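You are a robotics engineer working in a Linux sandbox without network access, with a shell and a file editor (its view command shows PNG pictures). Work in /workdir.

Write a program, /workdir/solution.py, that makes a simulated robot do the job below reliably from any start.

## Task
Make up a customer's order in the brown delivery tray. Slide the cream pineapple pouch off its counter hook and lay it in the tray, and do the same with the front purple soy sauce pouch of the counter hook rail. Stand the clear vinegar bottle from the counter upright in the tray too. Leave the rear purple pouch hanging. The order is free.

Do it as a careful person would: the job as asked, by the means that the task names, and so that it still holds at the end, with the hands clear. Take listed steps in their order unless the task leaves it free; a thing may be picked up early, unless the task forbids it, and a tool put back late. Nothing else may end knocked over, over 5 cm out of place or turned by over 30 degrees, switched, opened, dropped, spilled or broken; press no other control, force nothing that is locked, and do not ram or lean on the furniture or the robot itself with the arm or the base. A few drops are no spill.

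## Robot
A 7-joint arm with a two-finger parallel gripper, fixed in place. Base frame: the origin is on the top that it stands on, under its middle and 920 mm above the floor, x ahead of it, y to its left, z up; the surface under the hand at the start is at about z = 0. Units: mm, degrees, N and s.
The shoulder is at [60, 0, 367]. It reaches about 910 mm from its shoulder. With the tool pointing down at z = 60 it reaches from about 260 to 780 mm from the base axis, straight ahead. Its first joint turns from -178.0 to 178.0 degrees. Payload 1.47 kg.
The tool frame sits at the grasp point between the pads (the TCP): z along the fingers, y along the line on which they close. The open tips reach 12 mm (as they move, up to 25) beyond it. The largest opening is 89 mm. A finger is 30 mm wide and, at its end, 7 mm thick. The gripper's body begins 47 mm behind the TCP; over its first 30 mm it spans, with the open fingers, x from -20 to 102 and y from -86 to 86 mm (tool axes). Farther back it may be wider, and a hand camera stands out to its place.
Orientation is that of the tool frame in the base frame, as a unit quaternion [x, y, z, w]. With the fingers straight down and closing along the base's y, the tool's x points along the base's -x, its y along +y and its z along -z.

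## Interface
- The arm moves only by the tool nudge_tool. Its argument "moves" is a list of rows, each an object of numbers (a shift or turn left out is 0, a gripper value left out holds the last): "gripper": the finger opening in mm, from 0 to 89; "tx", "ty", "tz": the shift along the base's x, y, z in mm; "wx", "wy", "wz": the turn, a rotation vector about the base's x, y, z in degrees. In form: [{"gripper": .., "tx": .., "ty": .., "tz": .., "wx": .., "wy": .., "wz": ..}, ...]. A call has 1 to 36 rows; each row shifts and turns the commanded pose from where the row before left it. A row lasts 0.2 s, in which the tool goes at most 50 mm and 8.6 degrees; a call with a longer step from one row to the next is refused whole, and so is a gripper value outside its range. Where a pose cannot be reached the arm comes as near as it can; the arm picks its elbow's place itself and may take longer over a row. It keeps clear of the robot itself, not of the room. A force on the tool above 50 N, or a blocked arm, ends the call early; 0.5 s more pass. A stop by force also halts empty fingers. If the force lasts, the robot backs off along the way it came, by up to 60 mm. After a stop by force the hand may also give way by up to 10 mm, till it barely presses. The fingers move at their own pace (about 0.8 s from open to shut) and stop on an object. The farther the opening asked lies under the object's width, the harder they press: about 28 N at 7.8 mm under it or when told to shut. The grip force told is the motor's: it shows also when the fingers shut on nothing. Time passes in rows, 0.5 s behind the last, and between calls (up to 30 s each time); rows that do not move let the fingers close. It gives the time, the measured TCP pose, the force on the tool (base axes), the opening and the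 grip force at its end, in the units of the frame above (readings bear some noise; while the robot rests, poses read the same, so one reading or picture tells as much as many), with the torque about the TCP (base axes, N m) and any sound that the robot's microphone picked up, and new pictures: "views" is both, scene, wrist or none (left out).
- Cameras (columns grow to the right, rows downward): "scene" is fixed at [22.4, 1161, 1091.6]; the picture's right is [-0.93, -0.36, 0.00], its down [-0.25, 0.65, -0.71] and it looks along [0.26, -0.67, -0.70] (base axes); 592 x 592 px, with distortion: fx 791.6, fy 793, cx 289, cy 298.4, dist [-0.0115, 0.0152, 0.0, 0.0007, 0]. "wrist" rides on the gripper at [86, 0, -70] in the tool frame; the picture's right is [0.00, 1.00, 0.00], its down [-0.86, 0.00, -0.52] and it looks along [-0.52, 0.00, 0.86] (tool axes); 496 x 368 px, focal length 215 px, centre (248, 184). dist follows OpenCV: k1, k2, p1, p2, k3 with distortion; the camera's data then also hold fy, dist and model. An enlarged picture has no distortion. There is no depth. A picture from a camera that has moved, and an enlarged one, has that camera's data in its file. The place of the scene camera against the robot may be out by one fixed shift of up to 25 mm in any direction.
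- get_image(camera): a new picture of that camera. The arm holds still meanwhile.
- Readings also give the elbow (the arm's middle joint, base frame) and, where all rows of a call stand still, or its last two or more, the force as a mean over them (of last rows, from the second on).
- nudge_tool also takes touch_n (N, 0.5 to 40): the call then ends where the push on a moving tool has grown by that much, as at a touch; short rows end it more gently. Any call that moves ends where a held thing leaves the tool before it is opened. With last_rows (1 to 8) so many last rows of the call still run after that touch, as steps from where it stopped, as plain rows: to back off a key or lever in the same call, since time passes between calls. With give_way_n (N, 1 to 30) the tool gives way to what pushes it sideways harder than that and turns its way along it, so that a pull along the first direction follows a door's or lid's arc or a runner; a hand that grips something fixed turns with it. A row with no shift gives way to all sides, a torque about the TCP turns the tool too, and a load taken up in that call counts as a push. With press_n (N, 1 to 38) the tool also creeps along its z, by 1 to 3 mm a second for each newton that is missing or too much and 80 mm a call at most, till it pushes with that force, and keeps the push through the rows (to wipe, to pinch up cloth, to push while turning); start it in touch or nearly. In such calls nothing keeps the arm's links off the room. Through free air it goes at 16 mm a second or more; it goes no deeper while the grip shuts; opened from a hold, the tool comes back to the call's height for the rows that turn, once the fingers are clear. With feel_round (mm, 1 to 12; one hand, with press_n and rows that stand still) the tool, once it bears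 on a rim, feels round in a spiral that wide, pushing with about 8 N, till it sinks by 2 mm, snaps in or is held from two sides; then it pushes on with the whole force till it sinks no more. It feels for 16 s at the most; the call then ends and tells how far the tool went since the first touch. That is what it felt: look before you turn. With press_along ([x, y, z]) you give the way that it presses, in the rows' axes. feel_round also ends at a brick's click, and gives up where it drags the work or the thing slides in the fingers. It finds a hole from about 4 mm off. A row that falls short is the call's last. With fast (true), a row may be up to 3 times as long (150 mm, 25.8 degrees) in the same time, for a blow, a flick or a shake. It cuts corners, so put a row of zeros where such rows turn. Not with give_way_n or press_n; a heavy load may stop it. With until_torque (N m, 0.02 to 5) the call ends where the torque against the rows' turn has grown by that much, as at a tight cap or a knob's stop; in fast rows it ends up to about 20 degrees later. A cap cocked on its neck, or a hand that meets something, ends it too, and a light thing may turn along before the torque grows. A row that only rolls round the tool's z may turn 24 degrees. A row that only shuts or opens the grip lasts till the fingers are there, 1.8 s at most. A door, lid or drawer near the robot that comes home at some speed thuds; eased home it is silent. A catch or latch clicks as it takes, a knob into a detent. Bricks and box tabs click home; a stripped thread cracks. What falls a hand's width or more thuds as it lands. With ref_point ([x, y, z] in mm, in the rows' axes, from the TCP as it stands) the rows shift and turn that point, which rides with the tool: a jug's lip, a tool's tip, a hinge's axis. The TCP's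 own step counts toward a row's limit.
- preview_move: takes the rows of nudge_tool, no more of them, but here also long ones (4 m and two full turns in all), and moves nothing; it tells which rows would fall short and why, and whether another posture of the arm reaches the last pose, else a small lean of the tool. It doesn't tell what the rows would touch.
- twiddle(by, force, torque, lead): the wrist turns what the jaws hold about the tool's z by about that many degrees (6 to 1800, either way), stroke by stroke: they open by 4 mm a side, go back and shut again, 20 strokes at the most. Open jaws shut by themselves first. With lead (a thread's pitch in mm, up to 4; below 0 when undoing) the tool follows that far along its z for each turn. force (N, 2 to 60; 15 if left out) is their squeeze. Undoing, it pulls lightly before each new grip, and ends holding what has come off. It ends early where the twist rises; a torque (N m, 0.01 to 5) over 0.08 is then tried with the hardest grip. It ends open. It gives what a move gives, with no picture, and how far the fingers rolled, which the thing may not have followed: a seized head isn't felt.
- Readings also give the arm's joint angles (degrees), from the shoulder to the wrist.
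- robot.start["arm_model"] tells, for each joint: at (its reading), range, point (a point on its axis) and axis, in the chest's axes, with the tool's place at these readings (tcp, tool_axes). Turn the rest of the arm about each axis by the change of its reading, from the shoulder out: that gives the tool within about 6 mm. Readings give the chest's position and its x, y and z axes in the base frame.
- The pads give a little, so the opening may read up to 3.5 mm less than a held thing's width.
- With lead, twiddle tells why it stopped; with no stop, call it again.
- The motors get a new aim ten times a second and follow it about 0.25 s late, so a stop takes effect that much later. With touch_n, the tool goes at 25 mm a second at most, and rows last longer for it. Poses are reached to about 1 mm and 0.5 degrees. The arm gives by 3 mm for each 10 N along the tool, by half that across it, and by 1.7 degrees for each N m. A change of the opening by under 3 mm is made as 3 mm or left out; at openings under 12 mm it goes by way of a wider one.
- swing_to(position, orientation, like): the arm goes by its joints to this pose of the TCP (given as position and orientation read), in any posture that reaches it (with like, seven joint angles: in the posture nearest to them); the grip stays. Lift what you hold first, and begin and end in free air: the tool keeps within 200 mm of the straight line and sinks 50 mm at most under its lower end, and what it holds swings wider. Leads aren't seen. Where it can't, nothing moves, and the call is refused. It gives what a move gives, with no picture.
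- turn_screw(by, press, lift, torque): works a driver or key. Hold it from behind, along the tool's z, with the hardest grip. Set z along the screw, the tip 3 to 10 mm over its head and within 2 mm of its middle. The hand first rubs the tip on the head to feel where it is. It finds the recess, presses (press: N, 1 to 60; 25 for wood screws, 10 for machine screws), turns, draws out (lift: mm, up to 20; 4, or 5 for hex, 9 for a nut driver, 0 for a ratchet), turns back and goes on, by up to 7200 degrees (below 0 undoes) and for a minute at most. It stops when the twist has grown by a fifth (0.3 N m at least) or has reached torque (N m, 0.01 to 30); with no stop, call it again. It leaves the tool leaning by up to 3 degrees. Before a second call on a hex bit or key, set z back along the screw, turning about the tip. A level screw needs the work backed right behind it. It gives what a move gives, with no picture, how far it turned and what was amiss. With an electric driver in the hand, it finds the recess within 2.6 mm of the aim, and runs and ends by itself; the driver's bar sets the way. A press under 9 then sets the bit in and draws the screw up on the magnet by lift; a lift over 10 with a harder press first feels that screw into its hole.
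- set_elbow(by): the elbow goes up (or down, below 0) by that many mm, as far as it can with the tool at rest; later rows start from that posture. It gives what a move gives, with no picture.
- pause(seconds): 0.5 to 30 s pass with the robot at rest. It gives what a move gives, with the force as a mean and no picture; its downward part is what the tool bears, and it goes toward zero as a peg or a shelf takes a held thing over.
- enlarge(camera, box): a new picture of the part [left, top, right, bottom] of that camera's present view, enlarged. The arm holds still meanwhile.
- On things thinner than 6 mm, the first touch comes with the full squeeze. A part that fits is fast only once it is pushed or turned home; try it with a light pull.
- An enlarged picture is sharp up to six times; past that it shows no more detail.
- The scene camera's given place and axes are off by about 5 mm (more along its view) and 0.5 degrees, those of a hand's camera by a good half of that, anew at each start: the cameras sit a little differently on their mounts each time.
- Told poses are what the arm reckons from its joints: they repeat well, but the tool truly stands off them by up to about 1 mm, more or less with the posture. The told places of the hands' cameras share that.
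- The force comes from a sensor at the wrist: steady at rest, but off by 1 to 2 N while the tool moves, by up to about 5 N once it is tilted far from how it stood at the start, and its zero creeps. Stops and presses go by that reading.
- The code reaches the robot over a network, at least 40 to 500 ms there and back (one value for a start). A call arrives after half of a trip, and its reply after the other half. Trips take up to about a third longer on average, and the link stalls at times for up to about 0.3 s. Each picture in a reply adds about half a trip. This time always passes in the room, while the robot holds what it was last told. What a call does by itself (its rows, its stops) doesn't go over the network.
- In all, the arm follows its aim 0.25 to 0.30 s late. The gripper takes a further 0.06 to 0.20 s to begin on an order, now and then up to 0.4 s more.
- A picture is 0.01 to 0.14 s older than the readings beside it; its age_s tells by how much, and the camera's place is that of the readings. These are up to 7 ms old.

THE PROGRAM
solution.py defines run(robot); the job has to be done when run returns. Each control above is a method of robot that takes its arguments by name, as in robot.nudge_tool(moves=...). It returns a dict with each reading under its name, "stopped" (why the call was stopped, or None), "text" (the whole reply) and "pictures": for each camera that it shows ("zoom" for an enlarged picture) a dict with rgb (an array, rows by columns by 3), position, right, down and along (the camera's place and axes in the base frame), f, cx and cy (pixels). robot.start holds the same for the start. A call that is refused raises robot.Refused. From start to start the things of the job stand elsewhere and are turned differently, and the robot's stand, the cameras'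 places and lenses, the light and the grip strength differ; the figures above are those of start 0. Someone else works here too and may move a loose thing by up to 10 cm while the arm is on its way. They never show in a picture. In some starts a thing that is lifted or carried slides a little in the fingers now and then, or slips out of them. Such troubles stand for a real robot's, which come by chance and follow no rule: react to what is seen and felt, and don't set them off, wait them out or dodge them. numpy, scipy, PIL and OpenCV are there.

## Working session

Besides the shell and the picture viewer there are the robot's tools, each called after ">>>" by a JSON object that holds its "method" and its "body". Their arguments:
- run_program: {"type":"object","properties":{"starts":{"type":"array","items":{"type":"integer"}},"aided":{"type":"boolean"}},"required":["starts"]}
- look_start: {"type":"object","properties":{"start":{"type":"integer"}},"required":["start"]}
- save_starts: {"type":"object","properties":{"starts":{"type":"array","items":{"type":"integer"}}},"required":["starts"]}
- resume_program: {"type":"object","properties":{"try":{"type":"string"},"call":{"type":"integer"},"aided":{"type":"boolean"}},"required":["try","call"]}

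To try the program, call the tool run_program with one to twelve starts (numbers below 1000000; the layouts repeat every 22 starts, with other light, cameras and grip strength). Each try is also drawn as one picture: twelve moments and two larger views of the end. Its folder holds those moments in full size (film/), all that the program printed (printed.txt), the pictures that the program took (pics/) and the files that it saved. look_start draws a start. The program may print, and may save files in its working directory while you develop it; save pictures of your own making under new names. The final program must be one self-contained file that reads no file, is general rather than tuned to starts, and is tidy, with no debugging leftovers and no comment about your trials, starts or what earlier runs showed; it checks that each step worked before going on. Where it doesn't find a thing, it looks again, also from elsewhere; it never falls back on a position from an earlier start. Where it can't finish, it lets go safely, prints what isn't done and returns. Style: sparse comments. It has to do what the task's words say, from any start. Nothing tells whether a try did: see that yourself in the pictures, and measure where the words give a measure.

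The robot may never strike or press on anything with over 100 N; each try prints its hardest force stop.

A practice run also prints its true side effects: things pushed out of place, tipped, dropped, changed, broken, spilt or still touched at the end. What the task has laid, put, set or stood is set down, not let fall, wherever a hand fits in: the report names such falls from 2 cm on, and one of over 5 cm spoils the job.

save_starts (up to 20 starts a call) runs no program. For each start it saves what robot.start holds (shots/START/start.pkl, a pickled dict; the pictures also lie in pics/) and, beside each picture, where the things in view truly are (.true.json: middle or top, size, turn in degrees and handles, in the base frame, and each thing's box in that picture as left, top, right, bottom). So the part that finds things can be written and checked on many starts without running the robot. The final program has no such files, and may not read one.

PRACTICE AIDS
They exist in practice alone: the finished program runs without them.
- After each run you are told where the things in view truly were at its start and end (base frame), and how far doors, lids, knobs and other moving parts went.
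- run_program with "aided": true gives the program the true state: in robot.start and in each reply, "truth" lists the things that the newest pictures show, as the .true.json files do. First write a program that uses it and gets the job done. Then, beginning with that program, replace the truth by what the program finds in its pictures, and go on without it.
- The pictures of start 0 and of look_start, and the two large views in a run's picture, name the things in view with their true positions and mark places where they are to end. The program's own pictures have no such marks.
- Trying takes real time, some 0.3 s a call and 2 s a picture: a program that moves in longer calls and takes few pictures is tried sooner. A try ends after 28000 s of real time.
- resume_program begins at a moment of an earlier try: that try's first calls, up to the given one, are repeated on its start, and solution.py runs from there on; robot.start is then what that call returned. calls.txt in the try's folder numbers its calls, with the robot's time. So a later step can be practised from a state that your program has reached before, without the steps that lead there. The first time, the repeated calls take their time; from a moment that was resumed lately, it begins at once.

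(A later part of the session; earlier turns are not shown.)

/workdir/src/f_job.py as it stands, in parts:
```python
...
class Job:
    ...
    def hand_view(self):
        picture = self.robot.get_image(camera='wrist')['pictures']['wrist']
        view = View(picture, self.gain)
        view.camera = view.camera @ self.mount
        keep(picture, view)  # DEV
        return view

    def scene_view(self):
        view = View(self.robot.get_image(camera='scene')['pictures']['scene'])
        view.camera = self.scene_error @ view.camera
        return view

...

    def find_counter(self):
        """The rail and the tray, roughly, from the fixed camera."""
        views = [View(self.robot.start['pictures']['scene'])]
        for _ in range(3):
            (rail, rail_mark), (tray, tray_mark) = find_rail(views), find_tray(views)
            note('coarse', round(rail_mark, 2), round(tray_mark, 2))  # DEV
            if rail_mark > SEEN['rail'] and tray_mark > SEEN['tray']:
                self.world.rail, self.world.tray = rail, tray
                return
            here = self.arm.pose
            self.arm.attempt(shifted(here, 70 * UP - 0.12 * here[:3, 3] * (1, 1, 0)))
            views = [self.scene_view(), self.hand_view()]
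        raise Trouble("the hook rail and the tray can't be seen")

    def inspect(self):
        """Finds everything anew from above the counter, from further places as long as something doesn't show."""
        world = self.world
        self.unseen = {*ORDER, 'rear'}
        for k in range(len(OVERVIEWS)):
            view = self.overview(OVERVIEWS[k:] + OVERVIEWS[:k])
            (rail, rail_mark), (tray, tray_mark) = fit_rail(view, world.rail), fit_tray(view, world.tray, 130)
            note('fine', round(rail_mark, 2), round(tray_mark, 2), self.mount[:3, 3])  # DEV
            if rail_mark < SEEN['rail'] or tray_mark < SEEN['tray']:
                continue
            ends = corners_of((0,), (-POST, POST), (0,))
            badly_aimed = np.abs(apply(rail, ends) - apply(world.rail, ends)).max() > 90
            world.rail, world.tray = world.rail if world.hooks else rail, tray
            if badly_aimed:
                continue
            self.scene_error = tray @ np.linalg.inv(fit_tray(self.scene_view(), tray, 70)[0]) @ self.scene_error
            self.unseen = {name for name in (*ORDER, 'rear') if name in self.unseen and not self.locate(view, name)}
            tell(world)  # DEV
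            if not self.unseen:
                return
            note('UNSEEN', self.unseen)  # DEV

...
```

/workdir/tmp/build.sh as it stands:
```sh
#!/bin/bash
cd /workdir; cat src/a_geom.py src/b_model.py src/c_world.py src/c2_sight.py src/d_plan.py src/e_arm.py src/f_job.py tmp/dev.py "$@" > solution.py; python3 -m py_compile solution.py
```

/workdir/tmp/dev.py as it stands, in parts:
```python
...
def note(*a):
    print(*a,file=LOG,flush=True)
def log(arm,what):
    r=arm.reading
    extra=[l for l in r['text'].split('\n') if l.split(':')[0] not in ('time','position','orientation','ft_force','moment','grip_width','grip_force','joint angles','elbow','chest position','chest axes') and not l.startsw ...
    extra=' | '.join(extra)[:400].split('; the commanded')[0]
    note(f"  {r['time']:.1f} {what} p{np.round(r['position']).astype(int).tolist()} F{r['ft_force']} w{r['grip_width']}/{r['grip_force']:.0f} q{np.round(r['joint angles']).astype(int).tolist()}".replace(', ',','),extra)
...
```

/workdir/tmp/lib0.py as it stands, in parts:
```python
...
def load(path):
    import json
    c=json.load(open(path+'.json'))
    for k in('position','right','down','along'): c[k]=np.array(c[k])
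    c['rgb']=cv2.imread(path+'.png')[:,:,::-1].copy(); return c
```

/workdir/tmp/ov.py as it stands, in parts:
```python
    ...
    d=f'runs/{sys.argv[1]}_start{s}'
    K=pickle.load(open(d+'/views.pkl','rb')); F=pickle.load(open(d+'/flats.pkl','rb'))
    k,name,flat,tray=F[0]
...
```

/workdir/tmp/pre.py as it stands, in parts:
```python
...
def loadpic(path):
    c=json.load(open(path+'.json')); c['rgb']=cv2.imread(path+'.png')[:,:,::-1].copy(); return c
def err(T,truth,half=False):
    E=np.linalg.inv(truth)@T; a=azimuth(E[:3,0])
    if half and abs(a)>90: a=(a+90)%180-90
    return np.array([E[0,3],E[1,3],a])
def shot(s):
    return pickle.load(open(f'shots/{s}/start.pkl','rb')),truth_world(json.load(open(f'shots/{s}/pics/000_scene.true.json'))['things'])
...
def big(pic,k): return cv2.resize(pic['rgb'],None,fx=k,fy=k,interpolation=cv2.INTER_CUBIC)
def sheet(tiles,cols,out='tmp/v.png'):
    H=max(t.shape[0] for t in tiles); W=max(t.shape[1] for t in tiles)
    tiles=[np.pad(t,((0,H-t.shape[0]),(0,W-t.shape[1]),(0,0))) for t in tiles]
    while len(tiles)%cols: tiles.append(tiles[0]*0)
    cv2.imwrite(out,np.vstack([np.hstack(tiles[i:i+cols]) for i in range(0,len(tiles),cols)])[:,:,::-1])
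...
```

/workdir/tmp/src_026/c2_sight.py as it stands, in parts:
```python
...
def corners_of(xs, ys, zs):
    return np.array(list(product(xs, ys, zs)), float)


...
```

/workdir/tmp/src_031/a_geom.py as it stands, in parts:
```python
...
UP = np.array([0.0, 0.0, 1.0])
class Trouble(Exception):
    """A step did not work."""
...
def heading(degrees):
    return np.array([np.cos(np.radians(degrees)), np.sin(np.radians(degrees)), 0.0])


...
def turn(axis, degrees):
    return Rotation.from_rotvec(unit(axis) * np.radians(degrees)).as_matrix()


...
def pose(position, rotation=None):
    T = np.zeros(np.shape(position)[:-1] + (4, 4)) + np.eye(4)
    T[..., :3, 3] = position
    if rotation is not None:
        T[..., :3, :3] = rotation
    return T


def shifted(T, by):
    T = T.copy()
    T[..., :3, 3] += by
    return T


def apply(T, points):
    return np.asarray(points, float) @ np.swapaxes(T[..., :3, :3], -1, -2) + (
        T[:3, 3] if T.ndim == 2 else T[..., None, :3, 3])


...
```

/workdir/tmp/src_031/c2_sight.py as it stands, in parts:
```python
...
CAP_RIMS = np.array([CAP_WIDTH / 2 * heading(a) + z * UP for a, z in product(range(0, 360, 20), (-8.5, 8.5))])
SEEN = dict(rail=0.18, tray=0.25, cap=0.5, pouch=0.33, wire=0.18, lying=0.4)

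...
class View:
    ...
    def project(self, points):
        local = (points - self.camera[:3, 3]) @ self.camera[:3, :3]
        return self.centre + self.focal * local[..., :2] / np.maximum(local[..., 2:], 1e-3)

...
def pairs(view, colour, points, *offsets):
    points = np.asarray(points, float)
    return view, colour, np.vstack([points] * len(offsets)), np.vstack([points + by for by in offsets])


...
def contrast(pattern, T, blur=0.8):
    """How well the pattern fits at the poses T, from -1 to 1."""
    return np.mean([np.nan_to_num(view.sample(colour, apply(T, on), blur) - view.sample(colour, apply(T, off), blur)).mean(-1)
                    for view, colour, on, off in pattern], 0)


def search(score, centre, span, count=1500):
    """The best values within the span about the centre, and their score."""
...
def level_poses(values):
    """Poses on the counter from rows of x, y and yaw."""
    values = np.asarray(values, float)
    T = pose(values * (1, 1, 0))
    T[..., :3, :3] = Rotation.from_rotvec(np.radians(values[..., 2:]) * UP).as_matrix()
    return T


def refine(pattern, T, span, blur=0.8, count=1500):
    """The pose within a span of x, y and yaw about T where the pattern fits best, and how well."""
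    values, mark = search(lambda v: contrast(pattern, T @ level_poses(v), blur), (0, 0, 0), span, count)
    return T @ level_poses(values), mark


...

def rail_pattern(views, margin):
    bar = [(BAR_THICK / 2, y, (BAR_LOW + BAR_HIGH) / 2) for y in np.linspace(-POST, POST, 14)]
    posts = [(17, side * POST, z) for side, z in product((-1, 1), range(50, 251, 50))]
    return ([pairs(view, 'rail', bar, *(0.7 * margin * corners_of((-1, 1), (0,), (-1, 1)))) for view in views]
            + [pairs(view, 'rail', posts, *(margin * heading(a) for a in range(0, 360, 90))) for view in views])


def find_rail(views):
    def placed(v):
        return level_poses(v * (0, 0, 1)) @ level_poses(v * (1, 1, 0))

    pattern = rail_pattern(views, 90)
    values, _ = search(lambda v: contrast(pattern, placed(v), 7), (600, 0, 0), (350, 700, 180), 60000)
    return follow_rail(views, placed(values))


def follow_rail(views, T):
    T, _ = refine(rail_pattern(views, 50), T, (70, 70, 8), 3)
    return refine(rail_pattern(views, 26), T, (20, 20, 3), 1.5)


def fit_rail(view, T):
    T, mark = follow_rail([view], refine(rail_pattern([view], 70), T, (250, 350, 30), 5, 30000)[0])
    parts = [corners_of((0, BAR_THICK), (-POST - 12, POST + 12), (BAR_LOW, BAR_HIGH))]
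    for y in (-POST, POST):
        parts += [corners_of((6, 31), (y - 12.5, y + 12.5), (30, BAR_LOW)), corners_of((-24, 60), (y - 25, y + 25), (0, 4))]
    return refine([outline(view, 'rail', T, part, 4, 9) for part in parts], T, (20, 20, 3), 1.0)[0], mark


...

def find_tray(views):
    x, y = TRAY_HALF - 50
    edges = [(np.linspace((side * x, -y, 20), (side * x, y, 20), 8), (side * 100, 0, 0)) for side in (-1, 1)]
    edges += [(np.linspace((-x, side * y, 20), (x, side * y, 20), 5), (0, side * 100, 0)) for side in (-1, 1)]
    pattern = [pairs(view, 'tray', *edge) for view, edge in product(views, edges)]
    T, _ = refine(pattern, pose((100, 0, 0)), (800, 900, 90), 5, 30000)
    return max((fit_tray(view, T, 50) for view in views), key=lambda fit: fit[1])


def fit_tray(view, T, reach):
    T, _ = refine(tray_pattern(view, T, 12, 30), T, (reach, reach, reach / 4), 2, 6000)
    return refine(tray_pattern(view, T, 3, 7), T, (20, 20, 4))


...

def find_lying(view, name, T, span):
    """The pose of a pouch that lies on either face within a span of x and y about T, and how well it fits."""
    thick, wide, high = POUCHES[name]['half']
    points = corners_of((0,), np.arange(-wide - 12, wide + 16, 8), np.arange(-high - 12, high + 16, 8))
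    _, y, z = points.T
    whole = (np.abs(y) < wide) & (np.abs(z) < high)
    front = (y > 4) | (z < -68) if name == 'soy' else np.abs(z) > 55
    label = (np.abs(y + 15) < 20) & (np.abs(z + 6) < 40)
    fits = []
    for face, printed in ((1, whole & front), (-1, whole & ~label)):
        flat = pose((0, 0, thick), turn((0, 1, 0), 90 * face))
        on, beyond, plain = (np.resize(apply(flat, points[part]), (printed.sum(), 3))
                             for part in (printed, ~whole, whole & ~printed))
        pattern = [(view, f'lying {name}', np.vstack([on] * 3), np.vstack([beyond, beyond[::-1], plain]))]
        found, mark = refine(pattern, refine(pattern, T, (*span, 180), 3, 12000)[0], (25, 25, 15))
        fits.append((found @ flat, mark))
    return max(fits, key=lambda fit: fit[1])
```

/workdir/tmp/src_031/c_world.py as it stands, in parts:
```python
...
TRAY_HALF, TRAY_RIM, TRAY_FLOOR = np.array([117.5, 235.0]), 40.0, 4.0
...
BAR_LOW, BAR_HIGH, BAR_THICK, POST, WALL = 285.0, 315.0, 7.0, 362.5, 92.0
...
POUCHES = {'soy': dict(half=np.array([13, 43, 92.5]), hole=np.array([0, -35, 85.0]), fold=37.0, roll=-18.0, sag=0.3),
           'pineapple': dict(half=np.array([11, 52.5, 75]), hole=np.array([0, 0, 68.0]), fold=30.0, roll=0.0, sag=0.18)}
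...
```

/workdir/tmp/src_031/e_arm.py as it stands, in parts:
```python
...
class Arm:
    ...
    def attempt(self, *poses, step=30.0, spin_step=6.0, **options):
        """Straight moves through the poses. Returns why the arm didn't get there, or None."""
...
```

View /workdir/tmp/v2.png

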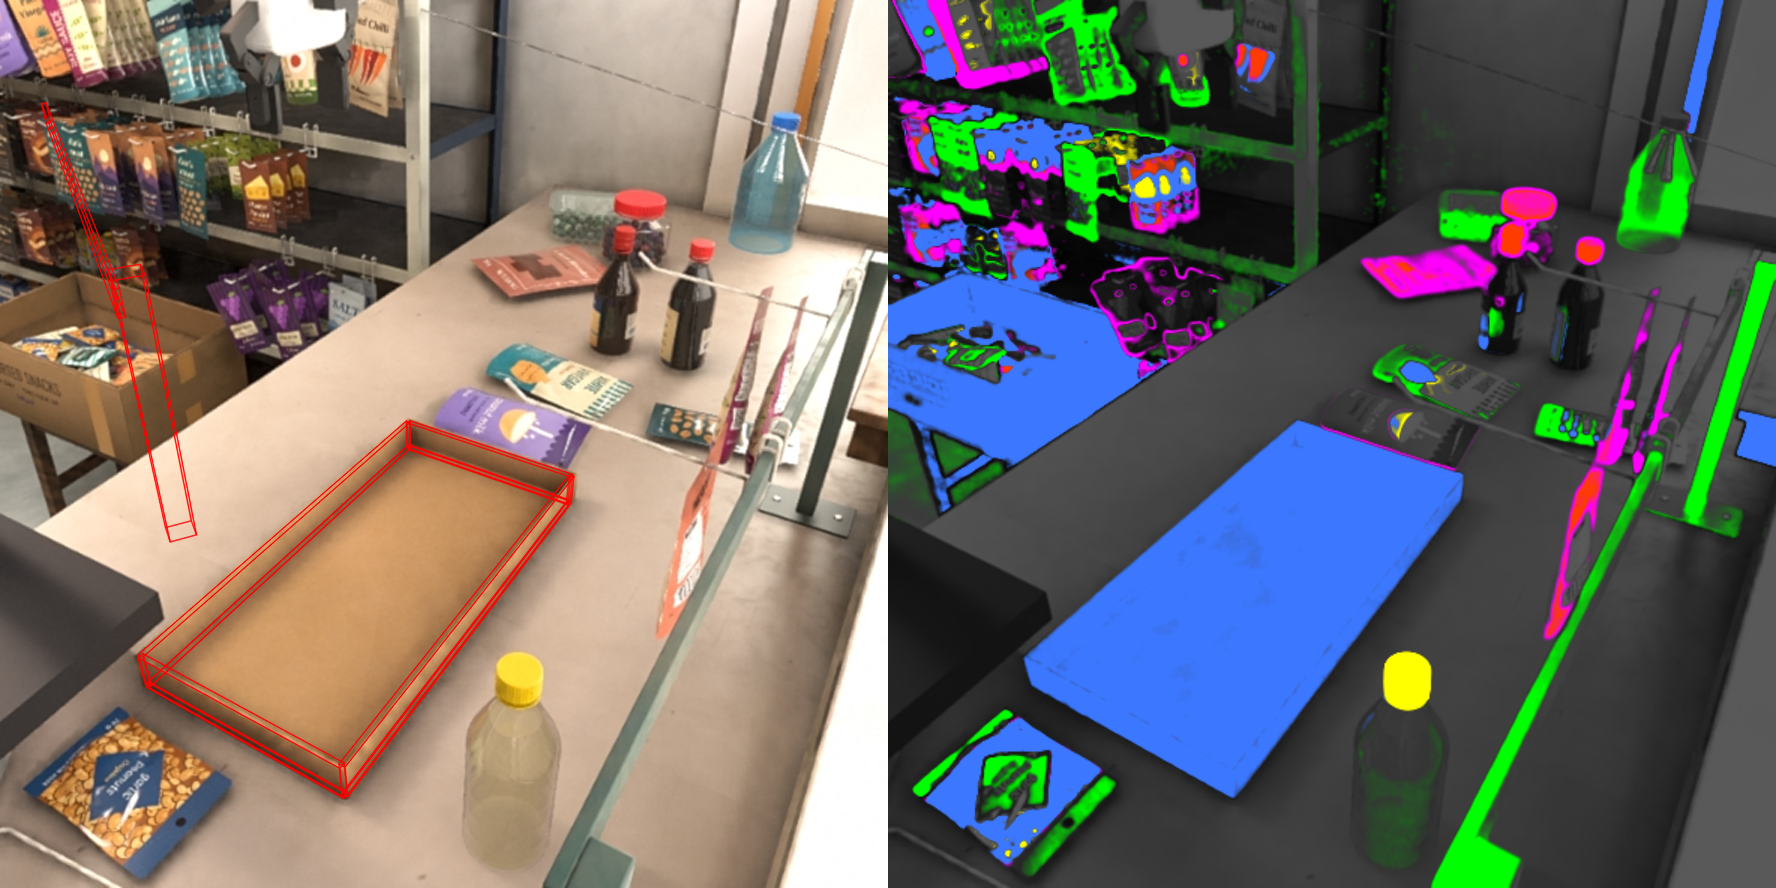

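View /workdir/tmp/v.png

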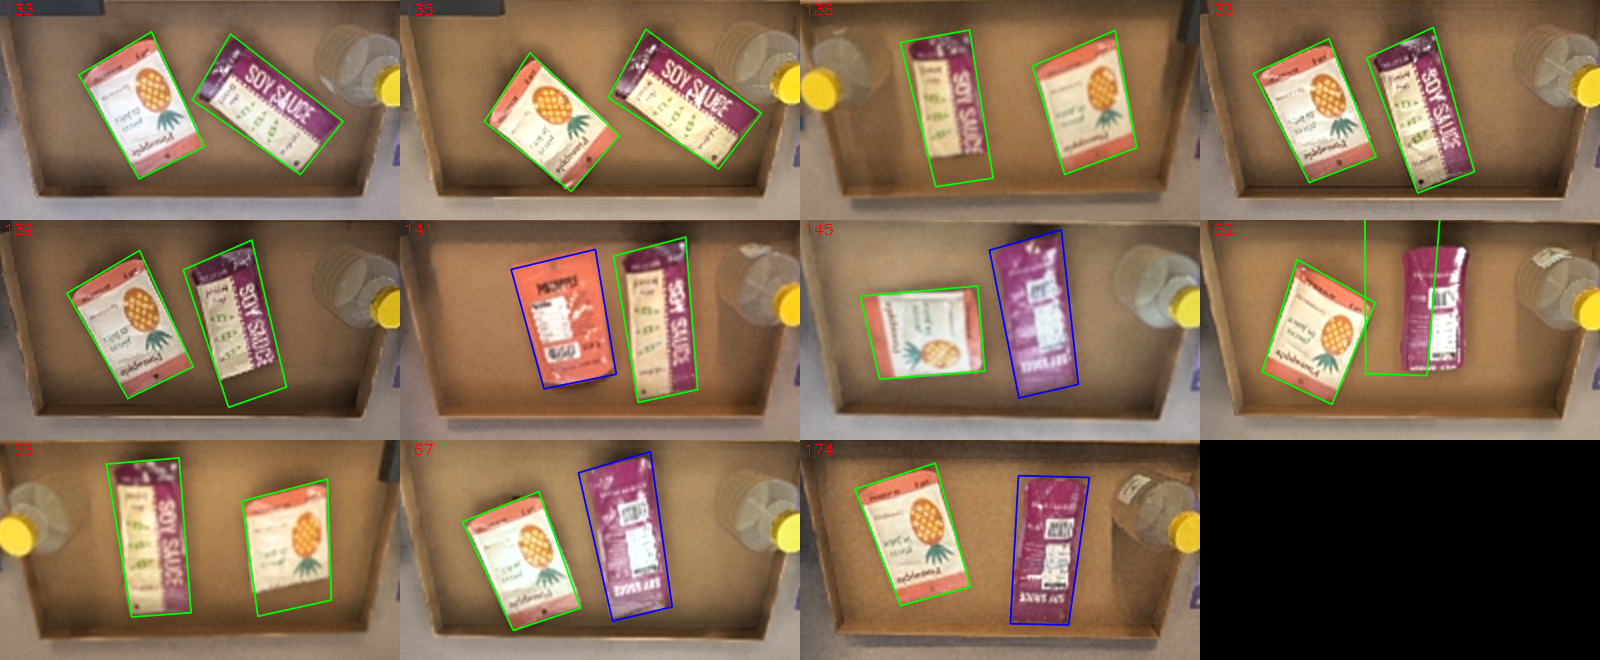

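>>> {"method": "save_starts", "body": {"starts": [200,201,202,203,204,205,206,207,208,209,210,211,212,213,214,215,216,217,218,219]}}

```text
shots/200: start.pkl, pics/000_scene.true.json, pics/000_wrist.true.json
shots/201: start.pkl, pics/000_scene.true.json, pics/000_wrist.true.json
shots/202: start.pkl, pics/000_scene.true.json, pics/000_wrist.true.json
shots/203: start.pkl, pics/000_scene.true.json, pics/000_wrist.true.json
shots/204: start.pkl, pics/000_scene.true.json, pics/000_wrist.true.json
shots/205: start.pkl, pics/000_scene.true.json, pics/000_wrist.true.json
shots/206: start.pkl, pics/000_scene.true.json, pics/000_wrist.true.json
shots/207: start.pkl, pics/000_scene.true.json, pics/000_wrist.true.json
shots/208: start.pkl, pics/000_scene.true.json, pics/000_wrist.true.json
shots/209: start.pkl, pics/000_scene.true.json, pics/000_wrist.true.json
shots/210: start.pkl, pics/000_scene.true.json, pics/000_wrist.true.json
shots/211: start.pkl, pics/000_scene.true.json, pics/000_wrist.true.json
shots/212: start.pkl, pics/000_scene.true.json, pics/000_wrist.true.json
shots/213: start.pkl, pics/000_scene.true.json, pics/000_wrist.true.json
shots/214: start.pkl, pics/000_scene.true.json, pics/000_wrist.true.json
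shots/215: start.pkl, pics/000_scene.true.json, pics/000_wrist.true.json
shots/216: start.pkl, pics/000_scene.true.json, pics/000_wrist.true.json
shots/217: start.pkl, pics/000_scene.true.json, pics/000_wrist.true.json
shots/218: start.pkl, pics/000_scene.true.json, pics/000_wrist.true.json
shots/219: start.pkl, pics/000_scene.true.json, pics/000_wrist.true.json
```

>>> {"method": "save_starts", "body": {"starts": [220,221,222,223,224,225,226,227,228,229,230,231,232,233,234,235,236,237,238,239]}}

```text
shots/220: start.pkl, pics/000_scene.true.json, pics/000_wrist.true.json
shots/221: start.pkl, pics/000_scene.true.json, pics/000_wrist.true.json
shots/222: start.pkl, pics/000_scene.true.json, pics/000_wrist.true.json
shots/223: start.pkl, pics/000_scene.true.json, pics/000_wrist.true.json
shots/224: start.pkl, pics/000_scene.true.json, pics/000_wrist.true.json
shots/225: start.pkl, pics/000_scene.true.json, pics/000_wrist.true.json
shots/226: start.pkl, pics/000_scene.true.json, pics/000_wrist.true.json
shots/227: start.pkl, pics/000_scene.true.json, pics/000_wrist.true.json
shots/228: start.pkl, pics/000_scene.true.json, pics/000_wrist.true.json
shots/229: start.pkl, pics/000_scene.true.json, pics/000_wrist.true.json
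shots/230: start.pkl, pics/000_scene.true.json, pics/000_wrist.true.json
shots/231: start.pkl, pics/000_scene.true.json, pics/000_wrist.true.json
shots/232: start.pkl, pics/000_scene.true.json, pics/000_wrist.true.json
shots/233: start.pkl, pics/000_scene.true.json, pics/000_wrist.true.json
shots/234: start.pkl, pics/000_scene.true.json, pics/000_wrist.true.json
shots/235: start.pkl, pics/000_scene.true.json, pics/000_wrist.true.json
shots/236: start.pkl, pics/000_scene.true.json, pics/000_wrist.true.json
shots/237: start.pkl, pics/000_scene.true.json, pics/000_wrist.true.json
shots/238: start.pkl, pics/000_scene.true.json, pics/000_wrist.true.json
shots/239: start.pkl, pics/000_scene.true.json, pics/000_wrist.true.json
```

>>> {"method": "save_starts", "body": {"starts": [240,241,242,243,244,245,246,247,248,249,250,251,252,253,254,255,256,257,258,259]}}

```text
shots/240: start.pkl, pics/000_scene.true.json, pics/000_wrist.true.json
shots/241: start.pkl, pics/000_scene.true.json, pics/000_wrist.true.json
shots/242: start.pkl, pics/000_scene.true.json, pics/000_wrist.true.json
shots/243: start.pkl, pics/000_scene.true.json, pics/000_wrist.true.json
shots/244: start.pkl, pics/000_scene.true.json, pics/000_wrist.true.json
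shots/245: start.pkl, pics/000_scene.true.json, pics/000_wrist.true.json
shots/246: start.pkl, pics/000_scene.true.json, pics/000_wrist.true.json
shots/247: start.pkl, pics/000_scene.true.json, pics/000_wrist.true.json
shots/248: start.pkl, pics/000_scene.true.json, pics/000_wrist.true.json
shots/249: start.pkl, pics/000_scene.true.json, pics/000_wrist.true.json
shots/250: start.pkl, pics/000_scene.true.json, pics/000_wrist.true.json
shots/251: start.pkl, pics/000_scene.true.json, pics/000_wrist.true.json
shots/252: start.pkl, pics/000_scene.true.json, pics/000_wrist.true.json
shots/253: start.pkl, pics/000_scene.true.json, pics/000_wrist.true.json
shots/254: start.pkl, pics/000_scene.true.json, pics/000_wrist.true.json
shots/255: start.pkl, pics/000_scene.true.json, pics/000_wrist.true.json
shots/256: start.pkl, pics/000_scene.true.json, pics/000_wrist.true.json
shots/257: start.pkl, pics/000_scene.true.json, pics/000_wrist.true.json
shots/258: start.pkl, pics/000_scene.true.json, pics/000_wrist.true.json
shots/259: start.pkl, pics/000_scene.true.json, pics/000_wrist.true.json
```

>>> {"method": "save_starts", "body": {"starts": [260,261,262,263,264,265,266,267,268,269,270,271,272,273,274,275,276,277,278,279]}}

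```text
shots/260: start.pkl, pics/000_scene.true.json, pics/000_wrist.true.json
shots/261: start.pkl, pics/000_scene.true.json, pics/000_wrist.true.json
shots/262: start.pkl, pics/000_scene.true.json, pics/000_wrist.true.json
shots/263: start.pkl, pics/000_scene.true.json, pics/000_wrist.true.json
shots/264: start.pkl, pics/000_scene.true.json, pics/000_wrist.true.json
shots/265: start.pkl, pics/000_scene.true.json, pics/000_wrist.true.json
shots/266: start.pkl, pics/000_scene.true.json, pics/000_wrist.true.json
shots/267: start.pkl, pics/000_scene.true.json, pics/000_wrist.true.json
shots/268: start.pkl, pics/000_scene.true.json, pics/000_wrist.true.json
shots/269: start.pkl, pics/000_scene.true.json, pics/000_wrist.true.json
shots/270: start.pkl, pics/000_scene.true.json, pics/000_wrist.true.json
shots/271: start.pkl, pics/000_scene.true.json, pics/000_wrist.true.json
shots/272: start.pkl, pics/000_scene.true.json, pics/000_wrist.true.json
shots/273: start.pkl, pics/000_scene.true.json, pics/000_wrist.true.json
shots/274: start.pkl, pics/000_scene.true.json, pics/000_wrist.true.json
shots/275: start.pkl, pics/000_scene.true.json, pics/000_wrist.true.json
shots/276: start.pkl, pics/000_scene.true.json, pics/000_wrist.true.json
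shots/277: start.pkl, pics/000_scene.true.json, pics/000_wrist.true.json
shots/278: start.pkl, pics/000_scene.true.json, pics/000_wrist.true.json
shots/279: start.pkl, pics/000_scene.true.json, pics/000_wrist.true.json
```

>>> {"method": "save_starts", "body": {"starts": [280,281,282,283,284,285,286,287,288,289,290,291,292,293,294,295,296,297,298,299]}}

```text
shots/280: start.pkl, pics/000_scene.true.json, pics/000_wrist.true.json
shots/281: start.pkl, pics/000_scene.true.json, pics/000_wrist.true.json
shots/282: start.pkl, pics/000_scene.true.json, pics/000_wrist.true.json
shots/283: start.pkl, pics/000_scene.true.json, pics/000_wrist.true.json
shots/284: start.pkl, pics/000_scene.true.json, pics/000_wrist.true.json
shots/285: start.pkl, pics/000_scene.true.json, pics/000_wrist.true.json
shots/286: start.pkl, pics/000_scene.true.json, pics/000_wrist.true.json
shots/287: start.pkl, pics/000_scene.true.json, pics/000_wrist.true.json
shots/288: start.pkl, pics/000_scene.true.json, pics/000_wrist.true.json
shots/289: start.pkl, pics/000_scene.true.json, pics/000_wrist.true.json
shots/290: start.pkl, pics/000_scene.true.json, pics/000_wrist.true.json
shots/291: start.pkl, pics/000_scene.true.json, pics/000_wrist.true.json
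shots/292: start.pkl, pics/000_scene.true.json, pics/000_wrist.true.json
shots/293: start.pkl, pics/000_scene.true.json, pics/000_wrist.true.json
shots/294: start.pkl, pics/000_scene.true.json, pics/000_wrist.true.json
shots/295: start.pkl, pics/000_scene.true.json, pics/000_wrist.true.json
shots/296: start.pkl, pics/000_scene.true.json, pics/000_wrist.true.json
shots/297: start.pkl, pics/000_scene.true.json, pics/000_wrist.true.json
shots/298: start.pkl, pics/000_scene.true.json, pics/000_wrist.true.json
shots/299: start.pkl, pics/000_scene.true.json, pics/000_wrist.true.json
```

```bash
cd /workdir && ls shots | wc -l; cat tmp/truthworld.py; nproc
```

```text
140
def truth_world(things):
    T={t['name']:t for t in things if 'centre' in t}
    pa=T['pineapple pouch']; yaw=round((pa['yaw']+89)/45)*45
    R=turn(UP,yaw); w=World()
    F=pose(np.array(pa['centre'])*(1,1,0)-R@(544,290,0),R); w.F=F
    w.rail=F@pose((584,307.5,0)); w.tray=F@pose((240,320,0))
    w.bottle=pose(np.array(T['vinegar bottle']['centre'])*(1,1,0))
    for n,y,x in (('soy',590,508),('pineapple',290,544)):
        w.hooks[n]=F@pose((572,y,0)); w.hanging[n]=w.hooks[n]@on_hook(n,572-x)
    w.rear=w.hooks['soy']@on_hook('soy',29)
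    return w
2
```

```bash
cd /workdir && cat > tmp/coarse.py <<'E'
exec(open('tmp/pre.py').read())
import os,inspect
S={}
for d in glob.glob('runs/*_start*'):
    if os.path.exists(d+'/pics/000_scene.png'): S[int(d.split('start')[1])]=d
for d in glob.glob('shots/*'): S[int(d[6:])]=d
part=int(sys.argv[1]); out=[]
for s in sorted(S)[part::2]:
    try: w=shot(s%22)[1]
    except Exception as e: print('no truth',s); continue
    v=View(loadpic(S[s]+'/pics/000_scene')); t=time.process_time()
    tray,tm=find_tray([v])
    rail,rm=find_rail([v],tray) if find_rail.__code__.co_argcount>1 else find_rail([v])
    out.append((s,rm,*err(rail,w.rail),tm,*err(tray,w.tray,True),follow_rail([v],w.rail)[1],time.process_time()-t))
np.save(f'tmp/coarse{part}.npy',out)
E
cat > tmp/coarse.sh <<'E'
cd /workdir; export OMP_NUM_THREADS=1 OPENBLAS_NUM_THREADS=1
python3 tmp/coarse.py 0 & python3 tmp/coarse.py 1; wait
python3 - <<'P'
import numpy as np
np.set_printoptions(precision=2,suppress=True,linewidth=170)
A=np.vstack([np.load(f'tmp/coarse{k}.npy') for k in (0,1)]); A=A[np.argsort(A[:,0])]
print(len(A),'time',A[:,-1].mean(),'rail marks',np.percentile(A[:,1],(0,2,10,50)),'tray',np.percentile(A[:,5],(0,2,10,50)))
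print('err pct',np.percentile(np.abs(A[:,[2,3,4,6,7,8]]),(50,90,98),axis=0))
bad=(np.abs(A[:,2])>45)|(np.abs(A[:,3])>90)|(np.abs(A[:,4])>6)|(A[:,1]<0.25)|(np.abs(A[:,6:8]).max(1)>35)|(np.abs(A[:,8])>5)|(A[:,5]<0.35)
print(A[bad][:,:-1])
P
E
chmod +x tmp/coarse.sh; time tmp/coarse.sh
```

```text
201 time 1.2749099487462685 rail marks [0.17 0.31 0.37 0.48] tray [0.38 0.45 0.6  0.77]
err pct [[ 13.15  16.08   0.64   6.71   8.94   0.24]
 [ 41.99  43.92   3.95  17.28  23.21   0.6 ]
 [117.13 223.77  14.08  24.4   28.62   0.87]]
[[  20.      0.47   46.76  -19.66   -3.95    0.64   13.43   -9.41   -0.22    0.47]
 [  34.      0.47   18.81  -10.37    0.92    0.38    7.82  -36.52    1.81    0.47]
 [  46.      0.45   68.78  -28.27   -1.69    0.79   16.68   14.43   -0.26    0.45]
 [  47.      0.42   33.24 -223.77   -6.67    0.83    1.67  -16.11    0.26    0.41]
 [  48.      0.4    46.59   16.2     0.93    0.9    16.31    2.77   -0.01    0.4 ]
 [  51.      0.37   57.51  -58.06   -0.1     0.81   21.1   -14.48   -0.48    0.37]
 [ 101.      0.17  149.6    27.58   23.04    0.7    20.17   -1.84   -0.24    0.34]
 [ 110.      0.39  -49.68 -117.4    14.08    0.78    4.58  -14.77   -0.25    0.43]
 [ 123.      0.34   58.86    5.33   -7.71    0.61   27.97   -7.42   -0.24    0.34]
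 [ 128.      0.44   45.67    0.6    -1.53    0.79   32.72   -4.05   -0.04    0.44]
 [ 134.      0.19 -905.75  158.31   55.22    0.94   -3.72    1.72   -0.3     0.4 ]
 [ 216.      0.38   47.05  -31.24   -0.96    0.76   14.96    7.78   -0.1     0.38]
 [ 221.      0.35   60.77  -31.02   -4.      0.54   24.18  -24.34    0.32    0.35]
 [ 224.      0.19 -294.13  698.63   -3.11    0.77    5.57   13.78   -0.19    0.3 ]
 [ 226.      0.45   66.99  -35.07    0.61    0.78   24.4     9.47    0.17    0.45]
 [ 229.      0.2  -117.13  581.29   20.58    0.76  -10.69    9.13   -0.41    0.4 ]
 [ 232.      0.46   64.81  -48.94    0.46    0.78   15.95    3.63   -0.05    0.46]
 [ 244.      0.39  -12.07 -277.85    9.83    0.72   -4.97  -21.37   -0.14    0.32]
 [ 246.      0.36 -267.03 -378.86  -86.46    0.95   -1.5    -3.28    0.76    0.38]
 [ 248.      0.31   10.05   38.49   -8.13    0.79   23.72   -0.46    0.42    0.31]
 [ 254.      0.39   49.22  -50.51    0.85    0.84   20.97  -15.91   -0.      0.39]
 [ 276.      0.4    48.28  -44.84   -0.95    0.75   17.22   -6.88   -0.39    0.4 ]]
real	2m23.967s
user	4m39.092s
sys	0m0.930s
```

```bash
cd /workdir && python3 - <<'E'
p='src/c2_sight.py'; s=open(p).read()
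old=s[s.index('def find_rail(views):'):s.index('def follow_rail')]
new='''def find_rail(views, tray):
    """The rail has the tray and the robot before it; in doubt, it is taken to run along the tray."""
    def placed(v):
        return pose(tray[:3, 3]) @ level_poses(v * (0, 0, 1)) @ level_poses(v * (1, 1, 0))

    def doubt(T):
        robot_behind = np.linalg.inv(T)[..., 0, 3] > -200
        return robot_behind + 0.12 * np.abs(T[..., :3, 0] @ tray[:3, 1]) + 0.0002 * np.abs((np.linalg.inv(T) @ tray)[..., 1, 3])

    pattern = rail_pattern(views, 60)
    starts = [search(lambda v: contrast(pattern, placed(v), 4) - doubt(placed(v)), (x, y, yaw), (120, 130, 15), 1500)
              for x, y, yaw in product((250, 490), (-250, 0, 250), range(0, 360, 30))
              if doubt(placed(np.array([x + 120, y, yaw]))) < 1]
    fits = [follow_rail(views, placed(values)) for values, _ in sorted(starts, key=lambda start: -start[1])[:8]]
    return max(fits, key=lambda fit: fit[1] - doubt(fit[0]))


'''
s=s.replace(old,new); open(p,'w').write(s)
E
time tmp/coarse.sh
```

```text
201 time 4.376560295582089 rail marks [0.31 0.34 0.38 0.48] tray [0.38 0.45 0.6  0.77]
err pct [[14.37 15.59  0.58  6.71  8.94  0.24]
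 [35.12 43.84  3.34 17.28 23.21  0.6 ]
 [62.67 85.96  4.96 24.4  28.62  0.87]]
[[  20.      0.47   46.77  -19.65   -3.93    0.64   13.43   -9.41   -0.22    0.47]
 [  34.      0.47   18.87  -10.54    0.91    0.38    7.82  -36.52    1.81    0.47]
 [  46.      0.45   68.9   -28.28   -1.72    0.79   16.68   14.43   -0.26    0.45]
 [  48.      0.4    46.6    16.2     0.93    0.9    16.31    2.77   -0.01    0.4 ]
 [  51.      0.37   57.41  -57.98   -0.12    0.81   21.1   -14.48   -0.48    0.37]
 [ 123.      0.37   90.94  -61.03    0.46    0.61   27.97   -7.42   -0.24    0.34]
 [ 128.      0.44   45.78    0.52   -1.52    0.79   32.72   -4.05   -0.04    0.44]
 [ 216.      0.38   47.07  -31.26   -0.96    0.76   14.96    7.78   -0.1     0.38]
 [ 221.      0.35   60.76  -31.06   -3.99    0.54   24.18  -24.34    0.32    0.35]
 [ 224.      0.42  -35.12  244.36  -21.56    0.77    5.57   13.78   -0.19    0.3 ]
 [ 226.      0.45   67.03  -35.05    0.6     0.78   24.4     9.47    0.17    0.45]
 [ 229.      0.39   26.75  120.56    4.85    0.76  -10.69    9.13   -0.41    0.4 ]
 [ 232.      0.46   64.82  -48.93    0.46    0.78   15.95    3.63   -0.05    0.46]
 [ 244.      0.4   -38.19 -125.29   10.57    0.72   -4.97  -21.37   -0.14    0.32]
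 [ 248.      0.34   51.03  -31.8     0.5     0.79   23.72   -0.46    0.42    0.31]
 [ 254.      0.39   49.4   -50.5     0.81    0.84   20.97  -15.91   -0.      0.39]
 [ 256.      0.49  -62.67 -100.92   13.82    0.54   -5.93  -34.04   -0.18    0.42]
 [ 276.      0.4    48.3   -44.85   -0.95    0.75   17.22   -6.88   -0.39    0.4 ]]
real	7m59.382s
user	15m3.621s
sys	0m0.900s
```

```bash
cd /workdir && grep -h "^fine" runs/0{29,30,31,44}*/log.txt | awk '{print $2}' | sort -n | head -12 | tr '\n' ' '; echo; grep -h "^fine" runs/0{29,30,31,44}*/log.txt | awk '{print $3}' | sort -n | head -12 | tr '\n' ' '; echo
python3 - <<'E'
p='src/c2_sight.py'; s=open(p).read()
old=s[s.index('def rail_pattern(views, margin):'):s.index('    parts = [corners_of((0, BAR_THICK)')]
new='''def rail_pattern(view, margin):
    bar = [(BAR_THICK / 2, y, (BAR_LOW + BAR_HIGH) / 2) for y in np.linspace(-POST, POST, 14)]
    posts = [(17, side * POST, z) for side, z in product((-1, 1), range(50, 251, 50))]
    return [pairs(view, 'rail', bar, *(0.7 * margin * corners_of((-1, 1), (0,), (-1, 1)))),
            pairs(view, 'rail', posts, *(margin * heading(a) for a in range(0, 360, 90)))]


def follow_rail(view, T):
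    T, _ = refine(rail_pattern(view, 50), T, (70, 70, 8), 3)
    return refine(rail_pattern(view, 26), T, (20, 20, 3), 1.5)


def find_rail(view, tray):
    """The rail has the tray and the robot before it; in doubt, it is taken to run alongside the tray."""
    def placed(v):
        return pose(tray[:3, 3]) @ level_poses(v * (0, 0, 1)) @ level_poses(v * (1, 1, 0))

    def doubt(T):
        base = np.linalg.inv(T)
        return (base[..., 0, 3] > -200) + np.abs((base @ tray)[..., (0, 1), (1, 3)]) @ (0.12, 0.0002)

    pattern = rail_pattern(view, 60)
    leads = [search(lambda v: contrast(pattern, placed(v), 4) - doubt(placed(v)), centre, (120, 130, 15), 1200)
             for centre in product((250, 490), (-250, 0, 250), range(0, 360, 30))]
    fits = [follow_rail(view, placed(values)) for values, _ in sorted(leads, key=lambda lead: -lead[1])[:8]]
    return max(fits, key=lambda fit: fit[1] - doubt(fit[0]))


def fit_rail(view, T):
    T, mark = follow_rail(view, refine(rail_pattern(view, 70), T, (250, 350, 30), 5, 30000)[0])
'''
s=s.replace(old,new)
old=s[s.index('def find_tray(views):'):s.index('def fit_tray')]
new='''def find_tray(view):
    x, y = TRAY_HALF - 50
    edges = [(np.linspace((side * x, -y, 20), (side * x, y, 20), 8), (side * 100, 0, 0)) for side in (-1, 1)]
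    edges += [(np.linspace((-x, side * y, 20), (x, side * y, 20), 5), (0, side * 100, 0)) for side in (-1, 1)]
    T, _ = refine([pairs(view, 'tray', *edge) for edge in edges], pose((100, 0, 0)), (800, 900, 90), 5, 30000)
    return fit_tray(view, T, 50)


'''
s=s.replace(old,new).replace("SEEN = dict(rail=0.18,","SEEN = dict(rail=0.23,")
open(p,'w').write(s)
p='src/f_job.py'; s=open(p).read()
old=s[s.index('    def find_counter(self):'):s.index('    def inspect(self):')]
new='''    def glances(self):
        yield View(self.robot.start['pictures']['scene'])
        for _ in range(2):
            here = self.arm.pose
            self.arm.attempt(shifted(here, 90 * UP - 0.12 * here[:3, 3] * (1, 1, 0)), touch_n=10)
            yield self.scene_view()
            yield self.hand_view()

    def find_counter(self):
        """The tray and the rail, roughly."""
        for view in self.glances():
            tray, tray_mark = find_tray(view)
            rail, rail_mark = find_rail(view, tray)
            note('coarse', round(rail_mark, 2), round(tray_mark, 2))  # DEV
            if rail_mark > SEEN['rail'] and tray_mark > SEEN['tray']:
                self.world.rail, self.world.tray = rail, tray
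                return
        raise Trouble("the hook rail and the tray can't be seen")

'''
s=s.replace(old,new); open(p,'w').write(s)
p='tmp/coarse.py'; s=open(p).read()
s=s.replace("find_tray([v])","find_tray(v)").replace("find_rail([v],tray) if find_rail.__code__.co_argcount>1 else find_rail([v])","find_rail(v,tray)").replace("follow_rail([v],","follow_rail(v,")
s=s.replace("sorted(S)[part::2]","eval(os.environ.get('WHICH','sorted(S)'))[part::2]").replace("'/pics/000_scene')); t","'/pics/000_'+os.environ.get('CAM','scene'))); t")
open(p,'w').write(s)
E
WHICH='[47,101,110,123,134,224,229,244,246,248,256,51]' tmp/coarse.sh;  CAM=wrist WHICH='list(range(200,222))' tmp/coarse.sh
```

```text
0.12 0.21 0.26 0.28 0.28 0.28 0.29 0.29 0.29 0.29 0.3 0.3 
0.45 0.53 0.54 0.54 0.54 0.55 0.56 0.56 0.56 0.56 0.58 0.58 
12 time 5.166970223666667 rail marks [0.34 0.34 0.35 0.4 ] tray [0.54 0.56 0.62 0.78]
err pct [[ 33.59  59.5    3.87   5.75  11.45   0.26]
 [ 62.13 124.95  13.49  23.46  20.85   0.48]
 [ 84.75 218.19  19.86  27.04  31.25   0.7 ]]
[[  51.      0.37   57.37  -57.93   -0.13    0.81   21.1   -14.48   -0.48    0.37]
 [ 123.      0.37   90.98  -61.06    0.46    0.61   27.97   -7.42   -0.24    0.34]
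 [ 224.      0.42  -35.14  244.35  -21.56    0.77    5.57   13.78   -0.19    0.3 ]
 [ 229.      0.39   26.59  120.76    4.81    0.76  -10.69    9.13   -0.41    0.4 ]
 [ 244.      0.4   -38.19 -125.42   10.57    0.72   -4.97  -21.37   -0.14    0.32]
 [ 248.      0.34   51.06  -31.79    0.51    0.79   23.72   -0.46    0.42    0.31]
 [ 256.      0.49  -62.66 -100.91   13.81    0.54   -5.93  -34.04   -0.18    0.42]]
22 time 4.554228814272727 rail marks [0.1  0.1  0.17 0.26] tray [0.24 0.26 0.32 0.55]
err pct [[ 13.06  18.48   1.69   1.88   1.42   0.19]
 [ 88.08  74.9    7.3    5.87   4.38   0.52]
 [224.43 325.55  41.29  72.25  71.86  52.24]]
[[ 201.      0.27   10.68  -15.81    0.99    0.32   -1.82   -0.57   -0.1     0.27]
 [ 202.      0.1    18.7    22.85   -7.62    0.58   -1.73    1.72    0.09    0.12]
 [ 206.      0.1   -89.93   54.79   -0.42    0.71    0.22   -1.32   -0.29    0.08]
 [ 207.      0.23  -16.69   33.88    2.52    0.73    1.02   -2.68    0.53    0.23]
 [ 211.      0.25    2.91   10.62    0.23    0.58   -4.78   -1.43    0.19    0.25]
 [ 212.      0.25   12.23   -1.71   -0.33    0.35    1.54    1.68   -0.14    0.25]
 [ 213.      0.19   23.21    3.17  -10.97    0.28   -0.74   -0.32    0.01    0.21]
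 [ 215.      0.21  -71.41   34.84    1.62    0.54   -4.03    1.06   -0.18    0.21]
 [ 216.      0.17 -314.74 -504.39  -63.25    0.24 -119.13 -115.79  -89.63    0.21]
 [ 217.      0.2   -99.7    77.13    0.91    0.5    -7.51   11.2    -0.22    0.18]
 [ 219.      0.24   15.17  -13.42   -0.53    0.37   -0.23   -0.89   -0.24    0.24]
 [ 221.      0.23   -3.03   22.04   -3.39    0.46   -3.62    0.75   -0.29    0.23]]
```

```bash
cd /workdir && sed -i "s/SEEN = dict(rail=0.23,/SEEN = dict(distant_rail=0.23, rail=0.18,/" src/c2_sight.py && python3 - <<'E'
p='src/f_job.py'; s=open(p).read()
s=s.replace("if rail_mark > SEEN['rail'] and tray_mark > SEEN['tray']:","if rail_mark > SEEN['distant_rail'] and tray_mark > SEEN['tray']:")
open(p,'w').write(s)
p='src/c2_sight.py'; s=open(p).read()
old=s[s.index('def find_lying('):]
new='''def find_lying(view, name, T, span):
    """The pose of a pouch that lies within a span of x and y about T, and how well it fits.

    It may lie on either face, and its flap may be tucked under it.
    """
    thick, wide, high = POUCHES[name]['half']
    points = corners_of((0,), np.arange(-wide - 12, wide + 16, 8), np.arange(-high - 12, high + 16, 8))
    _, y, z = points.T
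    front = (y > 4) | (z < -68) if name == 'soy' else np.abs(z) > 55
    label = (np.abs(y + 15) < 20) & (np.abs(z + 6) < 40)
    fits = []
    for (face, coloured), top in product(((1, front), (-1, ~label)), (high, POUCHES[name]['fold'] + 10)):
        flat = pose((0, 0, thick), turn((0, 1, 0), 90 * face))
        whole = (np.abs(y) < wide) & (-high < z) & (z < top)
        on, beyond, plain = (np.resize(apply(flat, points[part]), (200, 3))
                             for part in (whole & coloured, ~whole & (z < top + 16), whole & ~coloured))
        pattern = [(view, f'lying {name}', np.vstack([on] * 3), np.vstack([beyond, beyond[::-1], plain])),
                   (view, 'tray', np.vstack([beyond, beyond]), np.vstack([on, plain]))]
        found = refine(pattern, refine(pattern, T, (*span, 180), 3, 12000)[0], (25, 25, 15))[0]
        fits.append((found @ flat, contrast(pattern[:1], found),contrast(pattern[1:], found)))
    return fits


'''
open('tmp/lying_new.py','w').write(new)
E
cat > tmp/ly6.py <<'E'
exec(open('tmp/pre.py').read()); exec(open('tmp/lying_new.py').read())
import re
tiles=[]
for d in sys.argv[1:]:
    d='runs/'+d.replace('_','_start')
    K=pickle.load(open(d+'/views.pkl','rb')); s=int(d.split('start')[1]); w=shot(s%22)[1]
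    ov=[int(k) for k in re.findall(r'view (\d+)\nfine',open(d+'/log.txt').read())]
    line=f'{s}'
    for k,names in ((ov[-3],('soy',)),(ov[-2],('pineapple',)),(ov[-1],('soy','pineapple'))):
        pic,cam,g=K[k]; v=View(pic,g); v.camera=cam; im=big(pic,2)
        for n in names:
            F=find_lying(v,n,w.rail@pose((-310,0,0)),(190,POST+40))
            j=int(np.argmax([f[1]+f[2] for f in F])); T=F[j][0]
            line+=f' | {n[:3]} {j} {F[j][1]:.2f} {F[j][2]:.2f}'
            th,a,b=POUCHES[n]['half']
            cv2.polylines(im,[((v.project(apply(T,[(0,-a,-b),(0,a,-b),(0,a,b),(0,-a,b)]))+0.5)*2).astype(np.int32)],True,((0,255,0),(255,255,0),(0,0,255),(0,255,255))[j],1)
    c=(v.project(w.tray[:3,3])*2).astype(int); t=im[max(0,c[1]-100):c[1]+100,c[0]-190:c[0]+190].copy(); cv2.putText(t,str(s),(3,14),0,0.5,(255,0,0)); tiles.append(t)
    print(line)
sheet(tiles,4)
E
time python3 tmp/ly6.py 044_136 044_139 044_152 044_158 044_141 044_145 031_123 031_130 031_125 031_127 030_104 030_110
```

```text
136 | soy 3 -0.00 0.55 | pin 2 0.06 0.86 | soy 1 0.81 0.83 | pin 0 0.80 0.82
139 | soy 2 0.00 0.50 | pin 2 0.04 0.86 | soy 1 0.84 0.82 | pin 0 0.89 0.84
152 | soy 2 0.00 0.50 | pin 2 0.07 0.87 | soy 1 0.70 0.82 | pin 0 0.83 0.84
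158 | soy 3 -0.00 0.54 | pin 1 0.13 0.69 | soy 0 0.84 0.93 | pin 1 0.87 0.78
141 | soy 2 0.00 0.50 | pin 1 0.16 0.66 | soy 0 0.77 0.89 | pin 2 0.86 0.94
145 | soy 2 0.00 0.50 | pin 1 0.16 0.72 | soy 2 0.78 0.94 | pin 0 0.79 0.85
123 | soy 2 0.00 0.50 | pin 2 0.07 0.87 | soy 3 0.72 0.82 | pin 0 0.87 0.85
130 | soy 2 0.00 0.50 | pin 2 0.06 0.88 | soy 3 0.72 0.79 | pin 0 0.85 0.84
125 | soy 2 0.00 0.50 | pin 2 0.05 0.79 | soy 1 0.78 0.68 | pin 2 0.86 0.86
127 | soy 2 0.00 0.50 | pin 2 0.04 0.80 | soy 1 0.77 0.81 | pin 0 0.85 0.85
104 | soy 2 0.00 0.50 | pin 2 0.04 0.78 | soy 0 0.83 0.83 | pin 0 0.84 0.74
110 | soy 2 0.00 0.50 | pin 2 0.03 0.78 | soy 0 0.82 0.91 | pin 0 0.83 0.84
real	8m27.091s
user	7m22.944s
sys	0m55.318s
```

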